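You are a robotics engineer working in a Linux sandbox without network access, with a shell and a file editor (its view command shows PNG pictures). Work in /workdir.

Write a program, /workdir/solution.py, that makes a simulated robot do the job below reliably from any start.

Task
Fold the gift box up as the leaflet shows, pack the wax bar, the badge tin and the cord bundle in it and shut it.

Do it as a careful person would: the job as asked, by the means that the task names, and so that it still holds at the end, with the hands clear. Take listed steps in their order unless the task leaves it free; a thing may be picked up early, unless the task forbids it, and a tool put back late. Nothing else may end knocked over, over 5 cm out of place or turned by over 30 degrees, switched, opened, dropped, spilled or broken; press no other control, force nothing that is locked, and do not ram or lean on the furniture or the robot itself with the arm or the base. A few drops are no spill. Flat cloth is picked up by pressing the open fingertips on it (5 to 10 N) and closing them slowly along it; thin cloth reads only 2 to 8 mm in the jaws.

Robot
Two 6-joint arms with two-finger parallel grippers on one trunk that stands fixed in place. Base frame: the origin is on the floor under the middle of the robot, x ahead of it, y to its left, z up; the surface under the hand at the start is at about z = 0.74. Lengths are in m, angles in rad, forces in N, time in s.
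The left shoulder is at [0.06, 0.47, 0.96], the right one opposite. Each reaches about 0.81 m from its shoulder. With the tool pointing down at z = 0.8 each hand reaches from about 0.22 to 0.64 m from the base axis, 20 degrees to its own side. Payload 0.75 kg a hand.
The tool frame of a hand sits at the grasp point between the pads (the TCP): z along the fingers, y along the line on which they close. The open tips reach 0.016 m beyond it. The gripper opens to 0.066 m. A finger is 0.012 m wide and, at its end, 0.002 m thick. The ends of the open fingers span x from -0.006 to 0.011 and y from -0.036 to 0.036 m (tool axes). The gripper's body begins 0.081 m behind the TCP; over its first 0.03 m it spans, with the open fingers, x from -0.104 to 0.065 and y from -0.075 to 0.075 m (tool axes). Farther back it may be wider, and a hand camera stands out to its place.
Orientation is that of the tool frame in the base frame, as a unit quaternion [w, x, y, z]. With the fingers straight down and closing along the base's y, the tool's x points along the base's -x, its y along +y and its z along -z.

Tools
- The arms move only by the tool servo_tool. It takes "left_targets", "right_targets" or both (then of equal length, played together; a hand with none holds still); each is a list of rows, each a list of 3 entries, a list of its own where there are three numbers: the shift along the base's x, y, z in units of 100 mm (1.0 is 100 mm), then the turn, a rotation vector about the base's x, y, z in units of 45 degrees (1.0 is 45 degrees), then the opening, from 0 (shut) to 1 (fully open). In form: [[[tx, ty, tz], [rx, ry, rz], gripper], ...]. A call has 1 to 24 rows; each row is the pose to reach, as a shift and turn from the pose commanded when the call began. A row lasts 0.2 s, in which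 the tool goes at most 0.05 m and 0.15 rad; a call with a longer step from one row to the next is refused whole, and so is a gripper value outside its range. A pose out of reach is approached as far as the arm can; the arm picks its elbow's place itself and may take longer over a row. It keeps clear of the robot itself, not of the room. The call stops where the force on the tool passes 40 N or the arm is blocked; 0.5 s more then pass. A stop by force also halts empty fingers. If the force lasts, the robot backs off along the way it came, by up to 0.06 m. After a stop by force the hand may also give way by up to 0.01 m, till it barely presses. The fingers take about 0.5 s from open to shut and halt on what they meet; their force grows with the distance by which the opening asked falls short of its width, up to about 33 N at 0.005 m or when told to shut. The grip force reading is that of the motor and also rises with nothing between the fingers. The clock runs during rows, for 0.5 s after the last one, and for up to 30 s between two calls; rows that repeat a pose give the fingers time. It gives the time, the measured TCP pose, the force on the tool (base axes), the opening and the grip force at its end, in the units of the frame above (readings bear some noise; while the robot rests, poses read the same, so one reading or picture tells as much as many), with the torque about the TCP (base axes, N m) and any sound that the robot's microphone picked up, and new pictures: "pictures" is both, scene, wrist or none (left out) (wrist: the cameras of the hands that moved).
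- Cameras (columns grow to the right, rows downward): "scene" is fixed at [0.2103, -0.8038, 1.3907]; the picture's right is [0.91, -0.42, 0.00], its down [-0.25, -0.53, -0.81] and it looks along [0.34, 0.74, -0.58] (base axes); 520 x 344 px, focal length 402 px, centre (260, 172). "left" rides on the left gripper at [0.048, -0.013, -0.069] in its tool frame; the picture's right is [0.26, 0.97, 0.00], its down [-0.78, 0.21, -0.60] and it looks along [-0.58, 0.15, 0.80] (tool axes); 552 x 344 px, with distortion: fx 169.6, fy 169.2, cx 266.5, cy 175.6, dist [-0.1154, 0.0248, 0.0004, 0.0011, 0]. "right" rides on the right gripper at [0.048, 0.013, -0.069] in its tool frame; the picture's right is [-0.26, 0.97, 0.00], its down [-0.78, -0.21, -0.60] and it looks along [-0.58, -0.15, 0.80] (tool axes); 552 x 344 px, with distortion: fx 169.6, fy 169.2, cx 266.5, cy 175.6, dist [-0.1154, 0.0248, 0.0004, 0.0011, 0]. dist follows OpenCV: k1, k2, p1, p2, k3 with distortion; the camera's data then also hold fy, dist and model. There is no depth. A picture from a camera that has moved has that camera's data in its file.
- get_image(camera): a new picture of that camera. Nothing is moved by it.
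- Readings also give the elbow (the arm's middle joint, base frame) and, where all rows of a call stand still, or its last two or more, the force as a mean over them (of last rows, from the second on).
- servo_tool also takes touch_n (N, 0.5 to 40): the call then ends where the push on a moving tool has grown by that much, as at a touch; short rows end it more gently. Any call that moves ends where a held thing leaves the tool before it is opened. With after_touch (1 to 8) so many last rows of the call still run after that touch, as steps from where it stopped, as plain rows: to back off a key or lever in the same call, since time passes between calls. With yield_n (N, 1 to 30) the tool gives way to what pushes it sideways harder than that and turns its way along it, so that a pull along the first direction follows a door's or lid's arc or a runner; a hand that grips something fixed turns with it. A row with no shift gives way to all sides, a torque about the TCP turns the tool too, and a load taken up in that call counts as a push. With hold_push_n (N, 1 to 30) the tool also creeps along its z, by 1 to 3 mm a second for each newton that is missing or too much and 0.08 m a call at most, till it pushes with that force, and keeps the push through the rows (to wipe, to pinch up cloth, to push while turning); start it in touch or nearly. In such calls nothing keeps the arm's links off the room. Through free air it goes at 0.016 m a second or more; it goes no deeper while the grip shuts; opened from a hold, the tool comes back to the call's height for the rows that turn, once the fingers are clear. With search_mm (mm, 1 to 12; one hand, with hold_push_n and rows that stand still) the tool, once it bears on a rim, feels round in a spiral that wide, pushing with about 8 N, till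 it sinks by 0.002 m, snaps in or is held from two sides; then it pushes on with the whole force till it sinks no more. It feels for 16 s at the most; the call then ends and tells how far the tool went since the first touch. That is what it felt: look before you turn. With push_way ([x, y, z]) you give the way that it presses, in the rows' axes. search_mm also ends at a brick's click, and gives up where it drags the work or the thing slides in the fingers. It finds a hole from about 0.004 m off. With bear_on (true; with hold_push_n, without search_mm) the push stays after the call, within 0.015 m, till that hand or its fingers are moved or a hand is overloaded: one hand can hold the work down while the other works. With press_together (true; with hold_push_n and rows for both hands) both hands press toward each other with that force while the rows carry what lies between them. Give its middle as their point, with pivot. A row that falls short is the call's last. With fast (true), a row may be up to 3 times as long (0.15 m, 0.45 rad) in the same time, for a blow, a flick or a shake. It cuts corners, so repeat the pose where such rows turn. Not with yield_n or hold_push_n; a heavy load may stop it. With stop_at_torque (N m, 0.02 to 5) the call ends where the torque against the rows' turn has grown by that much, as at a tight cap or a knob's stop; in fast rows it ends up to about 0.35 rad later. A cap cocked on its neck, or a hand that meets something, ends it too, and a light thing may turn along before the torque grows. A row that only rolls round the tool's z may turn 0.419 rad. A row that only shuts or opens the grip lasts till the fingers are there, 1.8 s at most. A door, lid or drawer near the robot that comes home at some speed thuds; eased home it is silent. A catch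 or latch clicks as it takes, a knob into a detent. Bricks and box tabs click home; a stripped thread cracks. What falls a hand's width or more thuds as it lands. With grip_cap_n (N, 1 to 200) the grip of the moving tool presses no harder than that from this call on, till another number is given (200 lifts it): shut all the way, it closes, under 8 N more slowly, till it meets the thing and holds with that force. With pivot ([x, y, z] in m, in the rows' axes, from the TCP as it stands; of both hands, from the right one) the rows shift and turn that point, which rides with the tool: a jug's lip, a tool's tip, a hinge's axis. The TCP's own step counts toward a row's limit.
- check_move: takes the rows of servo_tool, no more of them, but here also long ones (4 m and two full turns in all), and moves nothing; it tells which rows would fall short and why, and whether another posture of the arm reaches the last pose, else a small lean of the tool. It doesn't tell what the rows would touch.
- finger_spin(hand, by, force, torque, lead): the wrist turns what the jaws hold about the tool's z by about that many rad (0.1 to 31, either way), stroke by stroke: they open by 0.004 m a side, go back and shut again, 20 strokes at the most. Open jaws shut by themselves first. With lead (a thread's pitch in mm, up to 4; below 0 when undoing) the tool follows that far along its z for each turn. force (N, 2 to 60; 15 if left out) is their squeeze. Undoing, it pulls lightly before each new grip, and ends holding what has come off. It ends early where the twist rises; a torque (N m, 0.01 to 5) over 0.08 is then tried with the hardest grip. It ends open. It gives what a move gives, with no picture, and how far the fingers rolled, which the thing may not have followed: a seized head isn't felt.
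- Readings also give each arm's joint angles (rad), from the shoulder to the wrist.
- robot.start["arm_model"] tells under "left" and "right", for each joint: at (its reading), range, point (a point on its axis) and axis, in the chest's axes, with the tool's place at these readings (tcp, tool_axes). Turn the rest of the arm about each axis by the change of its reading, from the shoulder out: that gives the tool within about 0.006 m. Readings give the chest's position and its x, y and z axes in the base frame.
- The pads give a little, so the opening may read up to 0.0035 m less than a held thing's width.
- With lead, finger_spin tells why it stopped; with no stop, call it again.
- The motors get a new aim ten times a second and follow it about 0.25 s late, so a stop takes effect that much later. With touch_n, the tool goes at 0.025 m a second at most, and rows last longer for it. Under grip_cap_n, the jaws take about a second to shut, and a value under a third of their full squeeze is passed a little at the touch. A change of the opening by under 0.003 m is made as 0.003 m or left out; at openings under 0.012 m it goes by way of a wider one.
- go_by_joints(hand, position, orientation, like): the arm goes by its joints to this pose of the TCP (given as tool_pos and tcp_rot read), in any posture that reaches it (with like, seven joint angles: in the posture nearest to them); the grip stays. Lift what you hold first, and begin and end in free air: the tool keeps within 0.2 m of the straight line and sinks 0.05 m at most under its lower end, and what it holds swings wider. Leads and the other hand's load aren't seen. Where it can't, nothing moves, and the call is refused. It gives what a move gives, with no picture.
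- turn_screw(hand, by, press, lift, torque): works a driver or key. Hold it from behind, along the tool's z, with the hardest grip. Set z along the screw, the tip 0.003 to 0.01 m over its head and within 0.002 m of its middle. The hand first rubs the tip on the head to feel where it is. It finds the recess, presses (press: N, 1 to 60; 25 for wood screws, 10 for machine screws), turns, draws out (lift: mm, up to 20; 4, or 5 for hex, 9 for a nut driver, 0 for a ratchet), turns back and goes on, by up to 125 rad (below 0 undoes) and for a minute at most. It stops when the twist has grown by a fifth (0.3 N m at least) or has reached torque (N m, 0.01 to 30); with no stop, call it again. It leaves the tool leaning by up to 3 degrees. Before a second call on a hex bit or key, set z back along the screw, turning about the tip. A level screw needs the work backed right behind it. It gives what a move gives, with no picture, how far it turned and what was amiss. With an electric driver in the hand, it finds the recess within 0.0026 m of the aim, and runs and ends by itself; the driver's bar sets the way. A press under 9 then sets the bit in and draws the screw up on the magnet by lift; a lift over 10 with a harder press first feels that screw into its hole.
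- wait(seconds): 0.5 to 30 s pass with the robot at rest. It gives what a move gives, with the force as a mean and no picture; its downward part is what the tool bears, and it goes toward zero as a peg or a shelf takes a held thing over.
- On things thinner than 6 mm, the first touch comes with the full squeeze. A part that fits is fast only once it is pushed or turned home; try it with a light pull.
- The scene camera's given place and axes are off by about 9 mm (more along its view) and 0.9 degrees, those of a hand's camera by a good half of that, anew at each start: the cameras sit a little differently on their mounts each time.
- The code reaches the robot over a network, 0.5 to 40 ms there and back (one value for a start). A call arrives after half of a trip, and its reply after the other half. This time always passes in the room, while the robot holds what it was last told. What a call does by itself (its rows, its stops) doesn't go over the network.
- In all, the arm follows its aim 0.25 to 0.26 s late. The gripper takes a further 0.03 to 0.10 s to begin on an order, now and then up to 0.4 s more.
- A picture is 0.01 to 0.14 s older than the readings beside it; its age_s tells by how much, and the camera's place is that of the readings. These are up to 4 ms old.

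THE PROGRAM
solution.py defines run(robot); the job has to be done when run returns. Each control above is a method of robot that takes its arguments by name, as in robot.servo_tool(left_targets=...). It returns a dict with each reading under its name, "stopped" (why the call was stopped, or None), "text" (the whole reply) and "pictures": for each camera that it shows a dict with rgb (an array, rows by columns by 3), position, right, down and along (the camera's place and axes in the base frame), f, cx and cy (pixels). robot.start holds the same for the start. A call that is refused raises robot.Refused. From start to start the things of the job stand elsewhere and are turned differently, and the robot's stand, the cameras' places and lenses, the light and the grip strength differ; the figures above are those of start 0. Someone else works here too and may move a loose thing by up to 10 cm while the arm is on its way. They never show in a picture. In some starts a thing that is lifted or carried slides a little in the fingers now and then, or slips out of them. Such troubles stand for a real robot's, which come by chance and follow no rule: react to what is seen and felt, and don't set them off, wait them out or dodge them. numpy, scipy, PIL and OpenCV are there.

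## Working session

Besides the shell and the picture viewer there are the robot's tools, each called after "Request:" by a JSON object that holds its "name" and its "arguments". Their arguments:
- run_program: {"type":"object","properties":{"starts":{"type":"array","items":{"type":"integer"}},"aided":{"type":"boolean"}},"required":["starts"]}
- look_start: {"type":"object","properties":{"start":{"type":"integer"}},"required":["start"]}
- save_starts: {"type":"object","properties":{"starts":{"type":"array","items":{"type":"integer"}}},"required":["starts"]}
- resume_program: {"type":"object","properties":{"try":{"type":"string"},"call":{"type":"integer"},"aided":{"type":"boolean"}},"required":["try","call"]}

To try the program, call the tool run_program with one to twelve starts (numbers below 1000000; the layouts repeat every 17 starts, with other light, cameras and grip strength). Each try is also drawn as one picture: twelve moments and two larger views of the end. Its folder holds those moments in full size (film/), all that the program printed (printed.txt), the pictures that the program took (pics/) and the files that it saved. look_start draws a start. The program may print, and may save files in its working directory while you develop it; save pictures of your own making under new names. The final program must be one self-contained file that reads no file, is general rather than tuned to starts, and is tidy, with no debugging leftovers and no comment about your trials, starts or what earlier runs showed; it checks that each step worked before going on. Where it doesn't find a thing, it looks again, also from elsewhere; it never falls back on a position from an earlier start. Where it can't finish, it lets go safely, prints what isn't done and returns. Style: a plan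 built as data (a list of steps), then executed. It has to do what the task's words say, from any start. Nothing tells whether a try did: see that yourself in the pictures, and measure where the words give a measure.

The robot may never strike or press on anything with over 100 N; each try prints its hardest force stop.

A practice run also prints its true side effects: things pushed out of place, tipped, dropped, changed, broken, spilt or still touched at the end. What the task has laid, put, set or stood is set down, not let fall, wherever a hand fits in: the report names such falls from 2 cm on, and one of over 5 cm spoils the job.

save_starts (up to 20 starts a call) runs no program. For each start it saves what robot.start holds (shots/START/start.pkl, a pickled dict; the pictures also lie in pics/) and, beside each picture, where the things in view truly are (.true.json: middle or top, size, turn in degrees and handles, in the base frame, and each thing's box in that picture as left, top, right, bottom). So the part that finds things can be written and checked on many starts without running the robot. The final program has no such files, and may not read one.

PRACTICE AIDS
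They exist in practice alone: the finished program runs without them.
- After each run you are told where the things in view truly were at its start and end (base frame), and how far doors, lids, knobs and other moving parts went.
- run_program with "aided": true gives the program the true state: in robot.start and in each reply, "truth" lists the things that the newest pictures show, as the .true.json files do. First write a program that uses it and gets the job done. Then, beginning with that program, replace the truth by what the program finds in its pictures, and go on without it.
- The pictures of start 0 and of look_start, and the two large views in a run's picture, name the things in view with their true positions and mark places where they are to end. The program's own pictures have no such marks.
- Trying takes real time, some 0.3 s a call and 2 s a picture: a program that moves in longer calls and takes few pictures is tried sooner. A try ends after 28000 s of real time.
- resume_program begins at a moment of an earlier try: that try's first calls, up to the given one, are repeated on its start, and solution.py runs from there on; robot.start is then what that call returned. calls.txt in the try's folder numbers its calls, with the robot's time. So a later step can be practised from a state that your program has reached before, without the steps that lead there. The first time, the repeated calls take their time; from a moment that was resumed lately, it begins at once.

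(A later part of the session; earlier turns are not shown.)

```bash
cd /workdir && cat src/c_cam.py src/d_kin.py
```

```text
# ---------------------------------------------------------------- pictures

class Picture:
    """A camera picture with its lens, and the colour planes that the fits use."""

    def __init__(self, name, data, joints=None):
        self.name, self.joints = name, joints
        self.rgb = np.asarray(data['rgb'])
        self.size = vec(*self.rgb.shape[1::-1])
        self.focal = vec(data['f'], data.get('fy', data['f']))
        self.centre = vec(data['cx'], data['cy'])
        self.dist = vec(*data.get('dist', (0, 0, 0, 0, 0)))
        axes = orthonormal(np.array([data['right'], data['down'], data['along']], float).T)
        self.read_pose = pose(axes, 1000 * vec(*data['position']))
        smooth = cv2.GaussianBlur(self.rgb.astype(np.float32), (0, 0), 0.7) + 8
        self.value = smooth.max(2) - 8
        robot = smooth[(self.value > 15) & (self.value < max(60, np.percentile(self.value, 3)))]
        self.colour = smooth / np.median(robot / robot[:, 1:2], 0)  # white balance on the robot's grey
        red, blue = self.colour[..., 0], self.colour[..., 2]
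        warmth = np.log(red / blue)
        self.card = np.clip((warmth - 0.08) / 0.08, 0, 1) * (self.value > 35)
        self.table = np.clip((-warmth - 0.08) / 0.08, 0, 1) * (self.value > 35)
        self.bluish = blue - 0.72 * red

    def project(self, points):
        """Pixels of points given in the camera's frame."""
        xy = points[..., :2] / np.maximum(points[..., 2:], 1.0)
        x, y = xy[..., 0], xy[..., 1]
        k1, k2, p1, p2, k3 = self.dist
        r2 = x * x + y * y
        gain = 1 + r2 * (k1 + r2 * (k2 + r2 * k3))
        bent = np.stack([x * gain + 2 * p1 * x * y + p2 * (r2 + 2 * x * x),
                         y * gain + p1 * (r2 + 2 * y * y) + 2 * p2 * x * y], -1)
        return self.centre + self.focal * bent

    def rays(self, pixels):
        """Rays through pixels, in the camera's frame."""
        K = np.array([[self.focal[0], 0, self.centre[0]], [0, self.focal[1], self.centre[1]], [0, 0, 1]])
        flat = np.asarray(pixels, float).reshape(-1, 1, 2)
        stop = (cv2.TERM_CRITERIA_COUNT, 30, 0)
        xy = cv2.undistortPointsIter(flat, K, self.dist, None, None, stop)[:, 0]
        return np.c_[xy, np.ones(len(xy))]

    def shows(self, points, margin=3.0):
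        """Which points, given in the camera's frame, lie in the field of view."""
        pixels = self.project(points)
        ahead = np.linalg.norm(points[..., :2], axis=-1) < 3 * points[..., 2] - 30
        return ahead & np.all((pixels > margin) & (pixels < self.size - 1 - margin), -1)


def sample(plane, pixels, order=1):
    return map_coordinates(plane, [pixels[..., 1], pixels[..., 0]], order=order, mode='nearest')


def gauss_newton(residual, start, prior, spread, rounds=3, soft=0.6):
    """Robust least squares with a normal prior; gives the solution and its covariance."""
    x = np.array(start, float)
    for _ in range(rounds):
        r = residual(x)
        J = np.stack([(residual(x + 0.01 * e) - r) / 0.01 for e in np.eye(len(x))], 1)
        weight = 1 / (1 + (r / soft) ** 2)
        H = (J.T * weight) @ J + np.diag(1 / spread ** 2)
        x -= np.linalg.solve(H, (J.T * weight) @ r + (x - prior) / spread ** 2)
    return x, np.linalg.inv(H)


# ---------------------------------------------------------------- hand and eye

TIP = vec(2.5, 0, 16.0)


def nominal_mount(side):
    s = 1 if side == 'right' else -1
    axes = np.array([[-0.256 * s, 0.9666, 0], [-0.775, -0.2055 * s, -0.598], [-0.578, -0.1535 * s, 0.802]])
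    return pose(orthonormal(axes.T), (48.0, 12.6 * s, -69.5))


def finger_outline(width):
    """Points on the fingertips' outline as the hand camera sees it, and their tangents (tool frame)."""
    near, far = vec(7.3, 0, 16), vec(-2.3, 0, 16)
    strut, pad = vec(0.209, 0.413, -1), vec(-0.346, 0.091, -1)
    lines = [(near + 2.2 * Y, strut, np.arange(3, 26, 2.0), 1),
             (near, far - near, vec(0.25, 0.4, 0.6, 0.75), -1),
             (far, pad, np.arange(3, 36, 3.0), -1)]
    points = np.vstack([start + np.outer(ts, way) for start, way, ts, _ in lines]) + width / 2 * Y
    tangents = np.vstack([np.tile(sign * way, (len(ts), 1)) for _, way, ts, sign in lines])
    return np.vstack([points, points * (1, -1, 1)]), unit(np.vstack([tangents, tangents * (-1, 1, -1)]))


def fit_mount(side, shots):
    """The camera's pose in the tool frame, from (picture, opening) pairs that show the fingertips."""
    nominal = nominal_mount(side)

    def mount(x):
        return pose(rot(x[:3]) @ nominal[:3, :3], nominal[:3, 3] + x[3:])

    def look(x, picture, width):
        points, tangents = finger_outline(width)
        back = inv(mount(x))
        uv = picture.project(apply(back, points))
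        way = unit(picture.project(apply(back, points + 0.1 * tangents)) - uv)
        return uv, way[:, ::-1] * (1, -1)

    x = np.zeros(6)
    for reach in (24, 16, 10, 6, 4, 2):
        offsets = np.arange(-reach, reach + 0.01, 0.25)
        found = []
        for picture, width in shots:
            uv, normal = look(x, picture, width)
            n = normal[:, None]
            grid = uv[:, None] + n * offsets[:, None]
            inside, outside = sample(picture.value, grid - n), sample(picture.value, grid + n)
            score = (outside - inside) * (sample(picture.value, grid - 2.5 * n) < 90)
            found.append((uv + normal * offsets[score.argmax(1), None], normal, score.max(1) > 15))

        def residual(x):
            return np.concatenate([np.sum((look(x, *shot)[0] - uv) * normal, 1)[good] / 0.3
                                   for shot, (uv, normal, good) in zip(shots, found)])

        x, _ = gauss_newton(residual, x, np.zeros(6), vec(0.5, 0.5, 0.5, 4, 4, 5), soft=max(reach / 1.5, 1.5))
    fitted = np.sum(abs(residual(x)) < 3) / sum(len(good) for _, _, good in found)
    return mount(x), fitted


# ---------------------------------------------------------------- arm kinematics

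UPPER_ARM, ELBOW_OFFSET, FOREARM, HAND = 305.8, 11.23, 300.0, 199.7
JOINT_RANGE = np.degrees([[-3.05, 3.05], [-1.815, 1.2217], [0.035, 3.1], [-3.05, 3.05], [-1.83, 2.199], [-3.05, 3.05]])

STIFFNESS = vec(250, 330, 250, 60, 65, 40)  # N m / rad
FRICTION = vec(0.23, 0.67, 0.48, 0.17, 0.13, 0.31)  # by so much a moving joint trails its command
SAG = np.array([[0, 0, 0], [0.86, 0.6, 0.2], [0, 0.57, 0], [0, 0, 0.41], [0, 0, 0.36], [0, 0, 0]])  # per level link


def shoulder_of(side):
    return vec(60, 470 if side == 'left' else -470, 960)


def joints_for(side, tool, near=None):
    """Joint angles for a tool pose (the wrist posture nearest to `near`), or None out of reach."""
    wrist = tool[:3, 3] - HAND * tool[:3, 2] - shoulder_of(side)
    distance = np.linalg.norm(wrist)
    if distance >= UPPER_ARM + FOREARM:
        return None
    bend = np.degrees(np.arccos((distance ** 2 - UPPER_ARM ** 2 - FOREARM ** 2) / (2 * UPPER_ARM * FOREARM)))
    inner = np.degrees(np.arcsin(FOREARM * np.sin(np.radians(bend)) / distance))
    q1 = np.degrees(np.arctan2(wrist[1], wrist[0]))
    q2 = np.degrees(np.arccos(wrist[2] / distance)) - inner - ELBOW_OFFSET
    q3 = bend + ELBOW_OFFSET
    R = (rot(Z, q1) @ rot(Y, q2 + q3)).T @ tool[:3, :3]
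    q4, q5, q6 = np.degrees([np.arctan2(R[1, 2], R[0, 2]), np.arccos(np.clip(R[2, 2], -1, 1)),
                             np.arctan2(R[2, 1], -R[2, 0])])
    s = -1 if side == 'left' else 1
    options = [vec(s * q1, q2, q3, s * q4, q5, s * q6), vec(s * q1, q2, q3, s * q4 + 180, -q5, s * q6 + 180)]
    if near is None:
        return options[0]
    options = [near + wrap(q - near) for q in options]
    return min(options, key=lambda q: np.abs(q - near).sum())


def joint_margin(q):
    return -90.0 if q is None else np.min(np.minimum(q - JOINT_RANGE[:, 0], JOINT_RANGE[:, 1] - q))


def arm_links(side, q):
    """At these joint angles: each joint's axis, a point on each axis, and the tool's pose."""
    s = -1 if side == 'left' else 1
    swing = rot(Z, s * q[0])
    forearm = swing @ rot(Y, q[1] + q[2])
    bent = forearm @ rot(Z, s * q[3]) @ rot(Y, q[4])
    shoulder = shoulder_of(side)
    elbow = shoulder + UPPER_ARM * (swing @ rot(Y, q[1] + ELBOW_OFFSET))[:, 2]
    wrist = elbow + FOREARM * forearm[:, 2]
    axes = np.array([s * Z, swing[:, 1], swing[:, 1], s * forearm[:, 2], bent[:, 1], s * bent[:, 2]])
    points = np.array([shoulder, shoulder, elbow, wrist, wrist, wrist])
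    return axes, points, pose(bent @ rot(Z, s * q[5]), wrist + HAND * bent[:, 2])


def tool_at(side, q):
    return arm_links(side, q)[2]


def give(side, q, push):
    """How far the joints give way under the arm's weight and a push of the fingertips (N)."""
    axes, points, tool = arm_links(side, q)
    links = unit(np.array([points[2] - points[1], points[3] - points[2], tool[:3, 2]]))
    sag = np.sum(SAG * (axes @ np.cross(links, -Z).T), 1)
    torque = np.sum(axes * np.cross((apply(tool, TIP) - points) / 1000, push), 1)
    return sag - np.degrees(torque / STIFFNESS)
```

```bash
cd /workdir && cat src/e_track.py src/e_zitems.py; cat w/dry.py w/dryhooks.py w/ed.py w/lg.sh w/show.py w/refit.py
```

```text
# ---------------------------------------------------------------- tracking the box

class Outline:
    """Where a camera (posed in the box frame) should see card against the bare table."""

    def __init__(self, picture, camera, angles, chosen=slice(None)):
        poses = panel_poses(angles)
        stack = np.array(list(poses.values()))[EDGE_PANEL[chosen]]
        R, eye, back = stack[:, :3, :3], camera[:3, 3], inv(camera)
        middle = np.einsum('nij,nj->ni', R, EDGE_POINT[chosen]) + stack[:, :3, 3]
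        outward = np.einsum('nij,nj->ni', R, EDGE_NORMAL[chosen])
        tangent = np.cross(R[:, :, 2], outward)
        across = unit(np.cross(tangent, middle - eye))
        across *= np.where(np.sum(across * outward, 1) < 0, -1, 1)[:, None]
        face = R[:, :, 2] * np.sign(np.sum(across * R[:, :, 2], 1))[:, None]
        self.points = middle + CARD / 2 * np.where(EDGE_CREASED[chosen, None], across, face)
        self.moves = EDGE_MOVES[chosen]
        self.picture, self.back, self.poses = picture, back, poses
        self.pixels = self.project(self.points)
        way = (self.project(self.points + 0.1 * tangent) - self.pixels) / 0.1
        self.weight = np.minimum(np.linalg.norm(way, axis=1) / 0.8, 1) if picture.name != 'scene' else np.ones(len(way))
        self.normal = unit(way)[:, ::-1] * (1, -1)
        self.normal *= np.sign(np.sum(self.normal * (self.project(self.points + across) - self.pixels), 1))[:, None]
        pixel = np.linalg.norm(middle - eye, axis=1, keepdims=True) / picture.focal[0]
        self.free = picture.shows(apply(back, self.points), 4)
        for gap in (0.5 + 1.5 * pixel, 0.5 + 4 * pixel):
            self.free &= np.isinf(first_hit(poses, eye, self.points + across * gap))

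    def project(self, points):
        return self.picture.project(apply(self.back, points))

    def agreement(self, gap=3.0):
        """For each point, from 1 (card inside and table outside) to -1 (the picture contradicts it)."""
        inside, outside = self.pixels - gap * self.normal, self.pixels + gap * self.normal
        card, table = self.picture.card, self.picture.table
        wrong = np.maximum(sample(table, inside), sample(card, outside))
        return self.free * self.weight * (sample(card, inside) * sample(table, outside) - wrong)

    def match(self, reach):
        """How far along its normal each point's edge lies in the picture, and where one was found."""
        offsets = np.arange(-np.max(reach), np.max(reach) + 0.01, 0.5)
        n = self.normal[:, None]
        grid = self.pixels[:, None] + n * offsets[:, None]
        picture = self.picture
        step = sample(picture.bluish, grid + n) - sample(picture.bluish, grid - n)
        score = step * (sample(picture.card, grid - 3 * n) > 0.5) * (sample(picture.table, grid + 3 * n) > 0.5)
        score *= abs(offsets) <= np.reshape(reach, (-1, 1))
        best = np.argmax(score * (1 - 0.4 * abs(offsets) / offsets[-1]), 1)
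        near = np.maximum(score - 0.6 * score.max(1, keepdims=True), 0) * (abs(offsets - offsets[best, None]) < 1.6)
        return near @ offsets / np.maximum(near.sum(1), 1e-6), self.free & (score.max(1) > 8) & (near.sum(1) > 0)

    def slopes(self):
        """Pixels along the normals for a turn and a shift of the whole box, and for a turn of each crease."""
        pull = np.stack([np.sum((self.project(self.points + 0.01 * e) - self.pixels) * self.normal, 1) / 0.01
                         for e in np.eye(3)], 1)
        columns = []
        for name in CREASES:
            panel, T = PANELS[name], self.poses[name]
            columns.append(np.cross(self.points - apply(T, panel.point), pull) @ (T[:3, :3] @ panel.axis))
        return np.hstack([np.radians(np.cross(self.points, pull)), pull, np.radians(np.array(columns).T) * self.moves])


class Estimate:
    """A Kalman filter over the box's place, its creases, and the errors of the joints and cameras."""

    JOINTS = {'left': slice(4, 10), 'right': slice(10, 16)}
    CAMERAS = {'scene': slice(16, 22), 'left': slice(22, 28), 'right': slice(28, 34)}
    FOLDS = slice(34, None)
    JITTER = vec(0.15, 0.15, 0.15, 0.5, 0.5, 0.5)

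    def __init__(self, mounts):
        self.mounts = mounts
        self.x = np.r_[0, 0, 0, TABLE_Z, np.zeros(30 + len(CREASES))]
        joints, hand = (0.3, 0.5, 0.5, 1.5, 1.8, 1.8), (0.4, 0.4, 0.4, 0.3, 0.3, 0.3)
        spread = np.r_[20, 20, 5, 1.5, joints, joints, 0.7, 0.7, 0.7, 7, 7, 7, hand, hand, [0.1] * len(CREASES)]
        self.P = np.diag(spread ** 2)

    @property
    def box(self):
        return flat_pose(*self.x[:4])

    @property
    def angles(self):
        return dict(zip(CREASES, self.x[self.FOLDS]))

    def offsets(self, side):
        return self.x[self.JOINTS[side]]

    def spread(self, crease):
        i = self.FOLDS.start + CREASES.index(crease)
        return np.sqrt(self.P[i, i])

    def reset(self, i, value, spread):
        self.x[i] = value
        self.P[i, :] = self.P[:, i] = 0
        self.P[i, i] = spread ** 2

    def expect_box(self, box, shift, turn):
        for i, (value, spread) in enumerate(((box[0, 3], shift), (box[1, 3], shift), (yaw_of(box), turn))):
            self.reset(i, value, spread)

    def expect_crease(self, crease, angle, spread):
        self.reset(self.FOLDS.start + CREASES.index(crease), angle, spread)

    def loosen(self):
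        """Allow for small moves of the box, its bent creases and the joints since the last look."""
        joints = [0.03, 0.04, 0.04, 0.12, 0.12, 0.12]
        self.P += np.diag(np.r_[0.8, 0.8, 0.25, 0, joints, joints, np.zeros(18), np.where(abs(self.x[self.FOLDS]) > 5, 1.2, 0.1)] ** 2)

    def camera(self, picture, x=None):
        """The true pose of the camera that took a picture."""
        x = self.x if x is None else x
        error = x[self.CAMERAS[picture.name]]
        if picture.name == 'scene':
            return pose(rot(error[:3]) @ picture.read_pose[:3, :3], picture.read_pose[:3, 3] + error[3:])
        tool = tool_at(picture.name, picture.joints + x[self.JOINTS[picture.name]])
        R = rot(error[:3])
        return tool @ pose(R, TIP - R @ TIP + error[3:]) @ self.mounts[picture.name]

    def view(self, picture, u):
        """The camera's pose in the box frame; u is the state followed by this one picture's own error."""
        return inv(flat_pose(*u[:4])) @ self.camera(picture, u) @ pose(rot(u[-6:-3]), u[-3:])

    def outline(self, picture, u, chosen=slice(None)):
        return Outline(picture, self.view(picture, u), dict(zip(CREASES, u[self.FOLDS])), chosen)

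    def slopes(self, picture, u, outline):
        """Pixels along the outline's normals for a change of each entry of u."""
        H = np.zeros((6 + len(CREASES), len(u)))
        H[6:, self.FOLDS.start:-6] = np.eye(len(CREASES))
        here = self.view(picture, u)
        used = np.r_[0:4, self.JOINTS.get(picture.name, slice(0, 0)), self.CAMERAS[picture.name], -6:0]
        for i in used:
            move = here @ inv(self.view(picture, u + 0.01 * np.eye(len(u))[i]))
            H[:6, i] = np.r_[rotvec(move), move[:3, 3]] / 0.01
        return outline.slopes() @ H

    def scan(self, picture, u, crease, spread):
        """The angle of a doubtful crease at which the outline agrees best with the picture."""
        i = self.FOLDS.start + CREASES.index(crease)
        chosen = EDGE_MOVES[:, CREASES.index(crease)]
        angles = np.arange(max(u[i] - 4 * spread, -60 if 'ear' in crease else 0), u[i] + 3 * spread, 2.0)
        scores = [self.outline(picture, u + (a - u[i]) * np.eye(len(u))[i], chosen).agreement().sum()
                  - 0.5 * ((a - u[i]) / spread) ** 2 for a in angles]
        return angles[np.argmax(scores)] if max(scores) > 3 else u[i]

    def fit(self, picture):
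        """The state that explains a picture best, its covariance, and how many outline points agree and disagree."""
        prior = np.r_[self.x, np.zeros(6)]
        P = block_diag(self.P, np.diag(self.JITTER ** 2))
        known, u = np.linalg.inv(P), prior.copy()
        doubtful = [name for name in CREASES if self.spread(name) > 6]
        firm = ~EDGE_MOVES[:, [CREASES.index(name) for name in doubtful]].any(1)
        for turn, limit in enumerate((40, 26, 14, 7, 4, 5, 3, 2.5)):
            if turn == 5:
                for name in doubtful:
                    u[self.FOLDS.start + CREASES.index(name)] = self.scan(picture, u, name, self.spread(name))
            outline = self.outline(picture, u)
            J = self.slopes(picture, u, outline)
            reach = np.minimum(2.5 + 3.5 * np.sqrt(np.sum((J @ P) * J, 1)), limit)
            gaps, found = outline.match(reach)
            found &= firm | (turn >= 5)
            J, gaps, step = J[found], gaps[found], np.zeros(len(u))
            for soft in (max(limit / 2, 1.0), max(limit / 4, 0.8), max(limit / 6, 0.6)):
                weight = outline.weight[found] / (1 + ((gaps - J @ step) / soft) ** 2) / 1.2 ** 2
                information = known + (J.T * weight) @ J
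                step = np.linalg.solve(information, (J.T * weight) @ gaps + known @ (prior - u))
            u += step
        agreement = self.outline(picture, u).agreement()
        surprise = (u - prior) @ known @ (u - prior)
        return u[:-6], np.linalg.inv(information)[:-6, :-6], agreement.clip(0).sum(), -agreement.clip(None, 0).sum(), surprise

    def update(self, picture):
        """Take a picture in if it shows the box about where it is thought to be; gives how well it agrees."""
        x, P, right, wrong, surprise = self.fit(picture)
        score = right - 3 * wrong - 10 - 5 * max(surprise - 60, 0)
        if score > 0:
            self.x, self.P = x, P
        return score if score > 0 or wrong > 15 or surprise > 60 else 0

    def search(self, pictures, shift, turn):
        """Places within so much of the expected one, best first, where the box would cover card and no table."""
        poses = np.array(list(panel_poses(self.angles).values()))[EDGE_PANEL[::8]]
        points = np.einsum('nij,nj->ni', poses[:, :3, :3], (EDGE_POINT - 9 * EDGE_NORMAL)[::8]) + poses[:, :3, 3]
        steps = np.arange(-shift, shift + 1, 14.0)
        shifts = np.array([(dx, dy, 0) for dx in steps for dy in steps])
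        views = [(p, inv(self.camera(p)), p.card - 1.5 * p.table) for p in pictures]
        found = []
        for yaw in self.x[2] + np.arange(-turn, turn + 1, 6.0):
            places = apply(flat_pose(*self.x[:2], yaw, self.x[3]), points) + shifts[:, None]
            score = np.zeros(len(shifts))
            for picture, back, plane in views:
                seen = apply(back, places)
                score += np.sum(sample(plane, picture.project(seen), 0) * picture.shows(seen, 0), 1)
            found.append((score.max(), *(self.x[:2] + shifts[score.argmax(), :2]), yaw))
        return [flat_pose(*place) for _, *place in sorted(found, reverse=True)[:4]]


# ---------------------------------------------------------------- the things to pack

def corners(xs, ys, zs):
    return [(x, y, z) for x in xs for y in ys for z in zs]


def ring(count):
    angles = np.arange(count) * 2 * np.pi / count
    return np.c_[np.cos(angles), np.sin(angles)]


class Item:
    """A thing to pack, known by a colour; `hull` spans its part of that colour, with x along its length."""

    def __init__(self, name, length, width, hull, shows):
        self.name, self.length, self.width, self.hull, self.shows = name, length, width, np.array(hull, float), shows
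        self.symmetry = 180 if length > width else 30

    def patch(self, picture, camera):
        """The pixels of the largest patch of this colour on the table, or None."""
        red, _, blue = np.moveaxis(np.log(picture.colour / picture.colour[..., 1:2]), -1, 0)
        cast = np.median((blue - red)[picture.table > 0.9]) if picture.table.max() > 0.9 else 0.35
        mask = self.shows(red, blue, cast) & (picture.value > 45)
        pixels = np.argwhere(cv2.morphologyEx(mask.astype(np.uint8), cv2.MORPH_OPEN, np.ones((2, 2))))[:, ::-1] - 0.5
        if len(pixels) < 12:
            return None
        rays = picture.rays(pixels) @ camera[:3, :3].T
        depth = (TABLE_Z + 15 - camera[2, 3]) / np.minimum(rays[:, 2], -1e-3)
        spots = (camera[:3, 3] + depth[:, None] * rays)[:, :2]
        on_table = np.all((spots > (170, -650)) & (spots < (800, 450)), 1)
        area = on_table * (depth / picture.focal[0]) ** 2
        some = spots[::len(spots) // 200 + 1]
        near = np.linalg.norm(some[:, None] - spots, axis=2) < self.length
        chosen = near[np.argmax(near @ area)] & on_table
        if area[chosen].sum() < 150 or chosen.sum() < 12:
            return None
        return pixels[chosen], spots[chosen].mean(0)

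    def locate(self, picture, camera, floor=TABLE_Z):
        """The thing's pose from one picture and by how many mm its outline misses."""
        patch = self.patch(picture, camera)
        if patch is None:
            return None, np.inf
        pixels, middle = patch
        ways = ring(24).T
        reach = np.max(pixels @ ways, 0) + 0.4
        pixel = np.linalg.norm(camera[:3, 3] - (*middle, floor)) / picture.focal[0]

        def residual(x):
            return np.max(picture.project(apply(inv(camera) @ flat_pose(*x, floor), self.hull)) @ ways, 0) - reach
        starts = [vec(*middle, yaw) for yaw in (0, 45, 90, 135)]
        fits = [gauss_newton(residual, x, x, vec(50, 50, 90), 6, 3.0)[0] for x in starts]
        best = min(fits, key=lambda x: np.abs(residual(x)).mean())
        return flat_pose(*best, floor), np.abs(residual(best)).mean() * pixel


BAR = Item('wax bar', 85, 40, corners((-42.5, 42.5), (-20, 20), (0, 19)),
           lambda red, blue, cast: (red > 0.02) & (blue > 0.22))
TIN = Item('badge tin', 50, 50, [(*(25 * way), z) for way in ring(24) for z in (12, 19)],
           lambda red, blue, cast: (red < -0.1) & (blue - red > cast + 0.14))
CORD = Item('cord bundle', 80, 45, corners((-28, 28), (-22.5, 22.5), (6, 12)) + corners((-28, 28), (-17, 17), (1, 17)),
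            lambda red, blue, cast: red > 0.45)
ITEMS = (BAR, TIN, CORD)
import sys,pickle,os
os.chdir('/workdir'); exec(open('solution.py').read())
class Fake:
    dry=True
    class Refused(Exception): pass
    def __init__(s,i):
        s.start=pickle.load(open(f'shots/{i}/start.pkl','rb')); s.t=0; s.w={'left':66,'right':66}; s.job=None
        s.q={h:np.degrees(np.delete(s.start[h+'_joint angles'],2)) for h in s.w}; s.cmd={h:tool_at(h,s.q[h]) for h in s.w}
    def attach(s,job):
        s.job=job
        for h,a in job.arms.items(): s.cmd[h]=a.sent; s.q[h]=a.joints
        exec(open('/workdir/w/dryhooks.py').read(),globals())
    def reply(s,pics={}):
        d={'text':'','stopped':None,'t':s.t,'pictures':pics}
        for h in s.w:
            a=s.job and s.job.arms[h]; q=a.aim_joints if a else s.q[h]
            d.update({h+'_joint angles':np.insert(np.radians(q),2,0),h+'_tool_pos':tool_at(h,q)[:3,3]/1e3,h+'_ft_force':-a.push if a else [0,0,0],h+'_gripper_width':max(s.w[h],2.5)/1e3,h+'_grip_force':12,h+'_moment':[0,0,0] if not a else np.cross(unit(a.estimate.box[:3,3]-a.tool[:3,3]),Z)})
        return d
    def go_by_joints(s,hand,position,orientation):
        s.cmd[hand]=pose(Rotation.from_quat([*orientation[1:],orientation[0]]).as_matrix(),1e3*vec(*position)); s.t+=1.3; return s.reply()
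    def servo_tool(s,pictures='none',**k):
        pics={}
        for h in s.w:
            if h+'_targets' not in k: continue
            rows=k[h+'_targets']; assert 1<=len(rows)<=24; C=last=s.cmd[h]
            for sh,tu,g in rows:
                T=pose(rot(45*vec(*tu))@C[:3,:3],C[:3,3]+100*vec(*sh))
                assert np.linalg.norm((T-last)[:3,3])<50 and np.linalg.norm(rotvec(T@inv(last)))<8.55,('row too long',(T-last)[:3,3],rotvec(T@inv(last)))
                last=T; s.w[h]=g*65.9; check(s,h,T)
            s.cmd[h]=last; s.t+=.2*len(rows)+.5
            if pictures in('wrist','both'): pics[h]=s.start['pictures'][h]
            if pictures in('scene','both'): pics['scene']=s.start['pictures']['scene']
        return s.reply(pics)
    def wait(s,seconds): s.t+=seconds; return s.reply()
    def check_move(s,**k): return {'text':''}
def boxpts(x,y,z): return [(a,b,c) for a in np.linspace(*x,3) for b in np.linspace(*y,3) for c in z]
BODY=np.array(boxpts((-28,28),(-75,75),(-72,-95))+boxpts((35,65),(-30,30),(-60,-88))+boxpts((-104,-35),(-28,28),(-80,-130))+boxpts((-30,30),(-30,30),(-160,-200,-230)))
worst={}
def check(s,h,T):
    P=apply(T,BODY); o='left' if h=='right' else 'right'; tag=sys._getframe(2); 
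    for what,v in (('table',P[:,2].min()-740),('slab',np.maximum(P[:,0]-185,P[:,2]-830).min()),('other',np.linalg.norm(P[:,None]-apply(s.cmd[o],BODY),axis=2).min()-25),('leaflet',(680+.35*(P[:,2]-740)-P[:,0]+1e3*(P[:,1]>170)).min())):
        if v<8 and v<worst.get((what,D.spy.n),99): worst[what,D.spy.n]=round(v)
for i in sys.argv[1:]:
    worst.clear(); run(Fake(int(i))); print('close:',worst)
Job.glance=lambda self,arm,which='wrist': bool(arm.pictures(which))
Job._spot=getattr(Job,'_spot',Job.spot)
Job.spot=lambda self,item,pictures: self._spot(item,pictures) if pictures is getattr(self,'first',None) else 0
Job.holds=lambda self,item: True
def edit(path):
    global s,P
    P='/workdir/'+path; s=open(P).read()
def save(): open(P,'w').write(s)
def swap(start,end,new):
    global s
    a=s.index(start); b=s.index(end,a) if end else len(s); s=s[:a]+new+s[b:]; save()
def rep(a,b):
    global s
    assert a in s,a
    s=s.replace(a,b); save()
#!/bin/bash
# lg.sh RUN START [from-step] [grep -v pattern]
f=$(ls -d /workdir/runs/$(printf %03d $1)_start$2*)/log.txt
sed -n "/== ${3:-}/,\$p" $f | grep -Ev "${4:-^$}" | sed 's/\.follow//' | cut -c1-170
# show.py RUN cols scale 12r 13s ...   pictures with the fitted model
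exec(open('/workdir/w/dev.py').read())
log=loadlog(sys.argv[1]); ims=[]
for a in sys.argv[4:]:
    for e in log:
        if e['n']==int(a[:-1]) and e['name'][0]==a[-1]:
            im=drawfit(estimate_of(e),e['pic'],float(sys.argv[3])); cv2.putText(im,a,(4,14),0,.5,(0,255,255),1); ims.append(im); break
grid(ims,int(sys.argv[2]))
# refit.py RUN n+cam ... : refit logged looks with the present tracker (priors as logged, with overrides)
exec(open('/workdir/w/dev.py').read())
log=loadlog(sys.argv[1]); ims=[]
for a in sys.argv[3:]:
    for e in log:
        if e['n']==int(a[:-1]) and e['name'][0]==a[-1]:
            est=estimate_of(e); est.x,est.P=e['x0'].copy(),e['P0'].copy(); exec(sys.argv[2])
            f=est.fit(e['pic']); est.x,est.P=f[:2]
            print(a,np.round(f[2:]),{n:(round(v),round(e['ang'].get(n,0)),round(est.spread(n),1)) for n,v in est.angles.items() if abs(v)>3})
            im=drawfit(est,e['pic'],1.1); cv2.putText(im,a,(4,14),0,.5,(0,255,255),1); ims.append(im); break
grid(ims,2)
```

```bash
cd /workdir && ls runs/034_start3 runs/034_start3/film; cat runs/034_start3/log.txt | cut -c1-200 | tail -45; ls w/*.png pics | head -30
```

```text
runs/034_start3:
calls.txt
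film
film.png
log.pkl
log.txt
my_399_left.png
my_399_scene.png
my_404_left.png
my_404_scene.png
pics
printed.txt
solution.py
states.pkl

runs/034_start3/film:
00_0s.png
01_41s.png
02_85s.png
03_113s.png
04_161s.png
05_225s.png
06_317s.png
07_438s.png
08_604s.png
09_710s.png
10_805s.png
11_826s.png
#371 766s roll_over.travel l [1 -177 89] L32 e[1.2 -3.0 -0.4] F[-0 0 2] w66.0/0 | 349,-3,-180 
#372 768s roll_over.follow l [-1 -175 57] L32 e[-0.8 -0.8 -2.2] F[-1 -0 2] w66.0/0 | 349,-3,-180 
#374 778s roll_over.follow l [-0 -97 67] L31 e[-0.0 -6.5 -7.4] F[3 -5 2] w65.7/0 | 349,-3,-180 fe+=90.0 front=90.5 rim=5.1 inner=25.2 s-=86.6 fe-=90.0
   inner r 27 off 1.6  outer r 49 off 42.9  front 90 curl 30
#375 780s roll_over.follow l [-0 -90 62] L31 e[-0.1 -7.8 -6.9] F[4 -5 5] w66.0/0 | 349,-3,-180 rim=10.7 inner=35.8
   inner r 27 off 0.4  outer r 43 off 35.4  front 90 curl 46
#376 782s roll_over.follow l [1 -83 54] L31 e[0.5 -8.1 -6.7] F[3 -7 6] w66.0/0 | 349,-3,-180 rim=20.0 inner=45.2
   inner r 27 off -0.3  outer r 35 off 28.4  front 90 curl 65
#377 784s roll_over.follow l [0 -78 45] L29 e[0.1 -7.5 -7.5] F[4 -7 4] w65.7/0 | 349,-3,-180 rim=38.2 inner=47.0 fe-=90.7
   inner r 28 off -0.8  outer r 27 off 23.8  front 90 curl 85
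#378 786s roll_over.follow l [0 -72 40] L25 e[0.1 -5.5 -5.7] F[3 -5 4] w59.4/0 | 349,-3,-180 fe+=90.8 rim=50.2 inner=48.8 fe-=91.5
   inner r 31 off -0.7  outer r 26 off 16.0  front 90 curl 99
#379 788s roll_over.follow l [1 -66 35] L20 e[0.8 -3.9 -4.9] F[2 -4 5] w47.7/0 | 349,-3,-180 s+=87.8 rim=61.9 inner=50.4 s-=87.2 fe-=92.2
   inner r 34 off -0.9  outer r 25 off 5.3  front 90 curl 112
#380 790s roll_over.follow l [3 -63 27] L16 e[3.0 -0.5 -4.8] F[2 -3 3] w42.0/0 | 349,-3,-180 s+=88.2 fe+=90.2 front=89.5 rim=73.8 inner=51.1 s-=87.8 fe-=91.4
   inner r 39 off -0.7  outer r 20 off 0.2  front 90 curl 125
#381 792s roll_over.follow l [3 -67 20] L11 e[2.8 -2.6 -6.1] F[4 -6 5] w33.3/2 | 349,-3,-180 s+=88.8 fe+=89.4 front=87.8 rim=85.3 inner=58.0 s-=88.8 fe-=89.4
   inner r 40 off -0.6  outer r 15 off 0.2  front 88 curl 143
#382 794s roll_over.follow l [3 -71 15] L7 e[2.6 -2.5 -5.5] F[5 -6 4] w25.2/2 | 349,-3,-180 s+=89.3 front=88.7 rim=92.2 inner=64.8 s-=89.3
   inner r 40 off -0.3  outer r 12 off 0.1  front 89 curl 157
#383 796s roll_over.follow l [2 -72 14] L3 e[2.5 0.6 -2.4] F[3 -5 6] w21.3/23 | 349,-3,-180 inner=68.8
   inner r 40 off -0.8  outer r 12 off -0.4  front 89 curl 161
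#384 797s roll_over.follow l [3 -73 15] L1 e[2.6 4.4 -0.0] F[-2 4 5] w19.5/25 | 349,-3,-180 rim=86.4 inner=77.7
   inner r 40 off -1.0  outer r 13 off -0.3  front 89 curl 164
#385 798s latch.follow l [3 -73 15] L1 e[2.6 4.3 -0.0] F[-2 3 5] w19.2/24 | 349,-3,-180 rim=85.3 inner=79.3
#386 800s wait l [3 -74 15] L1 e[2.6 4.0 -0.0] F[-3 4 6] w18.6/23 | 349,-3,-180 rim=83.8 inner=81.6
#387 802s latch.follow l [2 -78 13] L0 e[2.3 -0.8 -1.5] F[-2 2 16] w8.4/30 | 349,-3,-180 front=89.8 rim=73.9 inner=106.4
#388 804s wait l [2 -78 13] L0 e[2.3 -0.8 -1.6] F[-1 -0 15] w8.1/30 | 349,-3,-180 
#389 805s latch.follow l [2 -78 13] L0 e[2.3 -0.8 -1.6] F[-0 1 16] w8.4/19 | 349,-3,-180 rim=74.8 inner=105.5
#390 807s wait l [2 -79 13] L0 e[2.3 -0.9 -1.8] F[-1 1 15] w8.4/19 | 349,-3,-180 rim=75.9 inner=104.4
#391 808s latch.follow l [2 -79 13] L0 e[2.3 -0.9 -1.9] F[-1 2 16] w8.7/15 | 349,-3,-180 rim=77.0 inner=103.3
#392 810s wait l [3 -79 13] L0 e[2.6 -1.0 -1.9] F[-1 1 15] w8.7/16 | 349,-3,-180 rim=78.6 inner=101.8
#393 811s latch.follow l [2 -79 12] L0 e[2.5 -0.9 -2.1] F[-1 2 16] w8.7/13 | 349,-3,-180 rim=80.2 inner=100.2 heard: click, click
#394 812s wait l [2 -79 12] L0 e[2.5 -0.9 -2.1] F[-0 1 16] w8.7/12 | 349,-3,-180 
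#395 813s latch.follow l [3 -79 10] L0 e[2.8 -1.1 -4.7] F[-2 4 11] w9.0/8 | 349,-3,-180 
#396 815s wait l [3 -79 9] L0 e[2.9 -1.1 -5.1] F[-2 3 11] w9.0/8 | 349,-3,-180 
#397 816s latch.follow l [3 -79 9] L0 e[2.9 -1.1 -5.2] F[-2 4 10] w9.0/8 | 349,-3,-180 
#398 817s wait l [3 -79 9] L0 e[2.8 -1.1 -5.2] F[-3 3 10] w9.0/8 | 349,-3,-180 
#399 snap | 349,-3,-180 
#400 820s latch.follow l [3 -79 9] L0 e[2.8 -1.0 -5.1] F[-0 1 -2] w8.4/30 | 349,-3,-180 
#401 821s roll_over.follow l [4 -79 10] L1 e[3.9 -1.8 -4.5] F[3 -2 -2] w14.4/0 | 349,-3,-180 rim=79.8 inner=99.2
#402 824s roll_over.follow l [-1 -66 48] L26 e[-0.9 0.1 0.9] F[-4 5 -3] w59.4/0 | 349,-3,-180 
#403 825s roll_over.follow l [0 -67 98] L26 e[0.4 -0.8 0.6] F[0 -0 -3] w66.0/0 | 349,-3,-180 
#404 snap | 349,-3,-180 
END call 404 real 69s s+=89 be+=83 fe+=90 back=-0 front=90 rim=80 inner=99 w+=0 s-=89 lid=0 be-=84 flap=0 w-=0 fe-=90
w/a.png
w/b.png
w/leaf1.png
w/leaf10.png
w/leaf2.png
w/leaf4.png
w/m0.png
w/m1.png

pics:
```

View /workdir/start0/pics/000_scene.png

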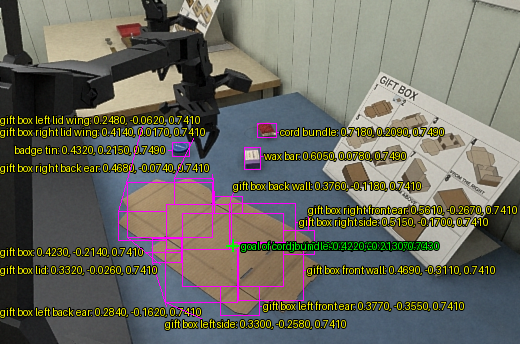

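View /workdir/w/leaf10.png

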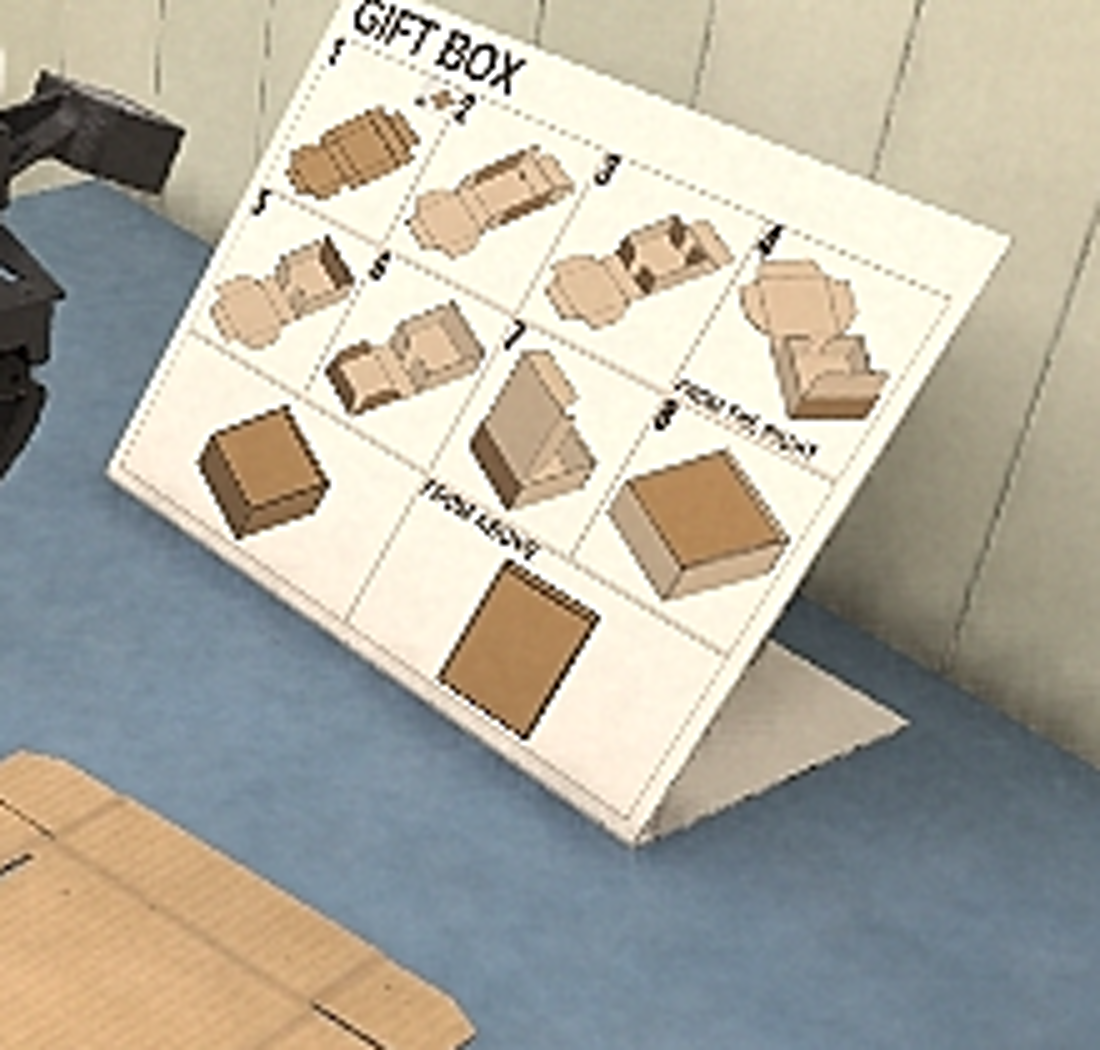

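View /workdir/runs/034_start3/film/11_826s.png

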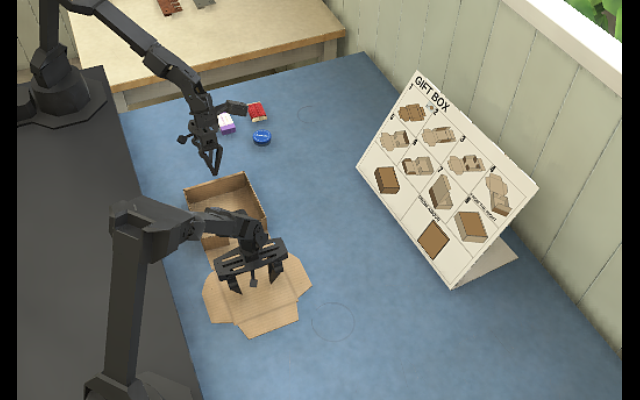

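```bash
cd /workdir && w/lg.sh 33 3 side1 'travel|look s' | grep -E 'bend|squash|wait|==|look' | head -60
```

```text
== side1 at call 3
#5 look r 78/13/8 moved[-3.3  1.3  0. ] err[-6.4  0.5 -0.3] 
#10 look r 81/15/1 moved[-0.1  1.8  0. ] err[-7.6 -1.4  0.2] 
#12 look r 84/9/2 moved[-0.6 -0.1  0.1] err[-8.1 -1.4  0.3] 
#17 look r 88/9/1 moved[-0.1  0.6 -0. ] err[-8.7 -1.6  0.1] 
#19 look r 112/4/2 moved[-0.6  0.9 -0.1] err[-9.3 -0.6 -0. ] 
#21 look r 98/3/1 moved[-0.4  0.7  0. ] err[-9.7  0.   0. ] 
#32 54s wait r [96 -0 9] L11 e[0.4 -0.2 -0.5] F[7 2 25] w59.7/15 | 450,-263,-169 
#34 61s wait r [95 0 13] L19 e[0.1 0.2 -0.7] F[8 2 26] w58.8/15 | 450,-262,-169 
#37 68s wait r [93 -0 17] L27 e[0.4 -0.2 -1.1] F[8 1 27] w56.4/13 | 450,-262,-169 
#40 79s wait r [91 0 20] L35 e[1.3 0.2 -1.7] F[10 3 26] w53.1/8 | 451,-262,-169 
#44 look r 110/5/1 moved[ 4.1  1.9 -0.2] err[-10.6  -1.1  -0.2] s+=20(20)
#45 88s bend r [122 1 65] L45 e[0.8 1.3 -0.2] F[-2 -0 2] w43.5/0 | 456,-260,-169 
#46 91s bend r [97 -1 21] L45 e[-0.2 -0.8 1.0] F[4 2 4] w43.5/0 | 456,-260,-169 
#47 93s bend r [98 1 28] L45 e[-1.8 0.8 3.3] F[-2 -2 -1] w2.1/30 | 463,-261,-169 s+=41 s-=1
#48 98s bend r [70 1 42] L1 e[-6.5 0.8 6.9] F[4 4 14] w2.1/30 | 463,-258,-169 s+=87
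#49 98s bend.bear r [69 1 42] L1 e[-7.3 0.7 6.9] F[2 3 11] w1.8/30 | 463,-258,-169 
#50 99s bend.bear r [69 1 42] L1 e[-7.3 0.7 6.9] F[3 3 8] w1.8/30 | 463,-258,-169 
#51 look r 56/1/1 moved[0.6 1.3 0.4] err[-9.8 -0.5  0.2] 
#53 106s bend r [45 1 29] L49 e[-0.7 1.4 1.2] F[10 3 8] w1.8/30 | 464,-258,-169 s+=138 be+=-4 fe+=-4
#54 113s wait r [45 1 29] L49 e[-1.1 1.3 0.9] F[7 1 8] w1.8/30 | 464,-258,-169 be+=-6 fe+=-6
#55 116s squash r [32 0 22] L29 e[-4.7 0.5 1.6] F[-4 -1 8] w17.7/4 | 469,-256,-169 s+=143 be+=-13 fe+=-13
#56 120s squash r [24 0 23] L2 e[-1.1 0.3 4.8] F[1 0 13] w30.3/3 | 469,-256,-169 s+=147 be+=-23 fe+=-23
#57 121s squash r [24 0 22] L1 e[-1.4 0.3 4.3] F[1 1 14] w30.0/3 | 469,-256,-169 be+=-25 fe+=-25
#58 124s wait r [23 0 22] L1 e[-1.6 0.1 4.0] F[1 -1 12] w29.7/3 | 469,-256,-169 s+=149 be+=-29 fe+=-28
#59 125s squash r [24 0 22] L1 e[-1.5 0.1 3.9] F[4 1 14] w29.7/2 | 469,-256,-169 
#60 129s wait r [24 0 22] L1 e[-1.5 0.1 3.8] F[3 2 14] w29.7/2 | 469,-256,-169 be+=-31 fe+=-30
#61 129s squash r [23 0 21] L1 e[-2.0 0.1 3.3] F[4 2 17] w30.0/2 | 469,-256,-169 s+=150 be+=-32 fe+=-31
#62 133s wait r [22 0 20] L1 e[-2.6 0.1 2.2] F[2 1 15] w29.7/1 | 469,-256,-169 s+=152 be+=-42 fe+=-42
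#63 136s squash r [66 1 41] L0 e[-0.5 0.5 -0.6] F[-6 -2 -3] w29.1/0 | 479,-255,-170 s+=90 be+=-20 fe+=-19
#64 138s bend r [67 1 91] L0 e[0.2 0.8 -0.5] F[-0 0 -4] w40.2/0 | 479,-255,-170 
#66 look r 111/5/1 moved[ 6.5  1.  -1.4] err[-9.5 -0.5 -0.2] fe+=-18(-19)
== side2 at call 66
#68 look r 115/7/0 moved[-0.1 -0.1 -0.1] err[-9.6 -0.6 -0.3] 
#73 look r 118/6/0 moved[ 0.   1.2 -0. ] err[-10.4  -0.7  -0. ] be+=4(-20)
#75 look r 83/14/0 moved[ 0.1  0.5 -0. ] err[-10.4  -0.2  -0. ] be+=4(-20)
#77 look r 76/2/0 moved[0.4 0.4 0. ] err[-10.    0.2  -0. ] be+=4(-20)
#94 look r 82/16/3 moved[-8.8  0.8  0.4] err[-8.8  0.  -0.6] be+=3(-20) s-=-2(0)
#96 look r 78/1/1 moved[ 0.4  0.5 -0. ] err[-8.5  0.5 -0.6] be+=3(-20)
#109 198s wait r [-92 2 9] L11 e[3.7 1.9 -0.7] F[-7 -4 24] w61.2/14 | 329,-313,165 
#111 204s wait r [-90 2 13] L18 e[4.0 2.2 -1.1] F[-8 -7 23] w60.3/15 | 328,-313,165 
#113 210s wait r [-88 2 17] L26 e[4.1 1.7 -1.1] F[-6 -4 24] w59.1/13 | 328,-313,165 
#115 221s wait r [-83 2 16] L33 e[6.4 2.4 -5.4] F[-8 -2 29] w45.6/0 | 324,-312,165 s-=18
#119 look r 79/16/4 moved[-11.    0.1  -0.7] err[-7.5  0.6 -0.3] be+=3(-20) s-=17(18)
#121 look r 73/1/0 moved[-0.   0.3  0.1] err[-7.5  0.9 -0.2] be+=3(-20)
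#136 251s wait r [-91 1 8] L10 e[3.7 1.3 -1.2] F[-10 -7 24] w56.4/12 | 319,-312,165 
#138 257s wait r [-90 1 12] L19 e[4.2 1.4 -1.6] F[-8 -5 25] w55.2/8 | 319,-312,165 
#140 263s wait r [-87 1 16] L26 e[4.3 0.9 -2.4] F[-7 -3 23] w53.4/8 | 318,-312,165 
#146 look r 82/17/4 moved[-4.1  0.7 -0.5] err[-6.5  2.6  0.2] be+=3(-20) s-=30(32)
#147 276s bend r [-118 -0 67] L45 e[-0.5 -0.4 1.7] F[8 2 2] w43.2/0 | 315,-313,164 
#148 278s bend r [-87 1 21] L46 e[3.3 0.9 -2.4] F[-7 -3 -3] w43.2/0 | 315,-313,164 
#149 280s bend r [-95 -0 24] L46 e[1.2 -0.2 2.4] F[6 3 6] w2.1/30 | 308,-311,165 s-=41
#150 285s bend r [-75 -1 35] L1 e[1.6 -1.0 5.8] F[-1 0 14] w3.0/30 | 309,-311,165 s-=82
#151 286s bend.bear r [-75 -1 35] L0 e[1.7 -1.1 5.8] F[-0 -0 12] w3.0/30 | 309,-311,165 
#152 287s bend.bear r [-75 -1 35] L0 e[1.7 -1.0 5.9] F[-1 -1 9] w3.0/30 | 309,-311,165 
#153 look r 64/2/3 moved[-4.4 -0.9  0.8] err[-6.5  0.2  0.1] be+=3(-20) s-=83(82)
#155 294s bend r [-47 -3 24] L49 e[3.5 -2.7 -0.2] F[-1 -4 9] w1.8/30 | 306,-313,166 s+=79 be+=-17 s-=138 be-=-3 fe-=-3
#156 300s wait r [-47 -2 23] L49 e[4.1 -2.4 -0.4] F[-2 -4 9] w1.8/30 | 306,-314,166 be-=-6 fe-=-6
#157 304s squash r [-41 3 17] L29 e[1.0 2.7 -0.5] F[-1 3 9] w14.7/4 | 300,-315,166 be+=-10 s-=140 be-=-8 fe-=-8
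#158 308s squash r [-32 3 17] L2 e[-1.2 2.8 1.1] F[0 4 18] w30.0/2 | 298,-315,166 be+=-9 s-=142 be-=-12 fe-=-12
```

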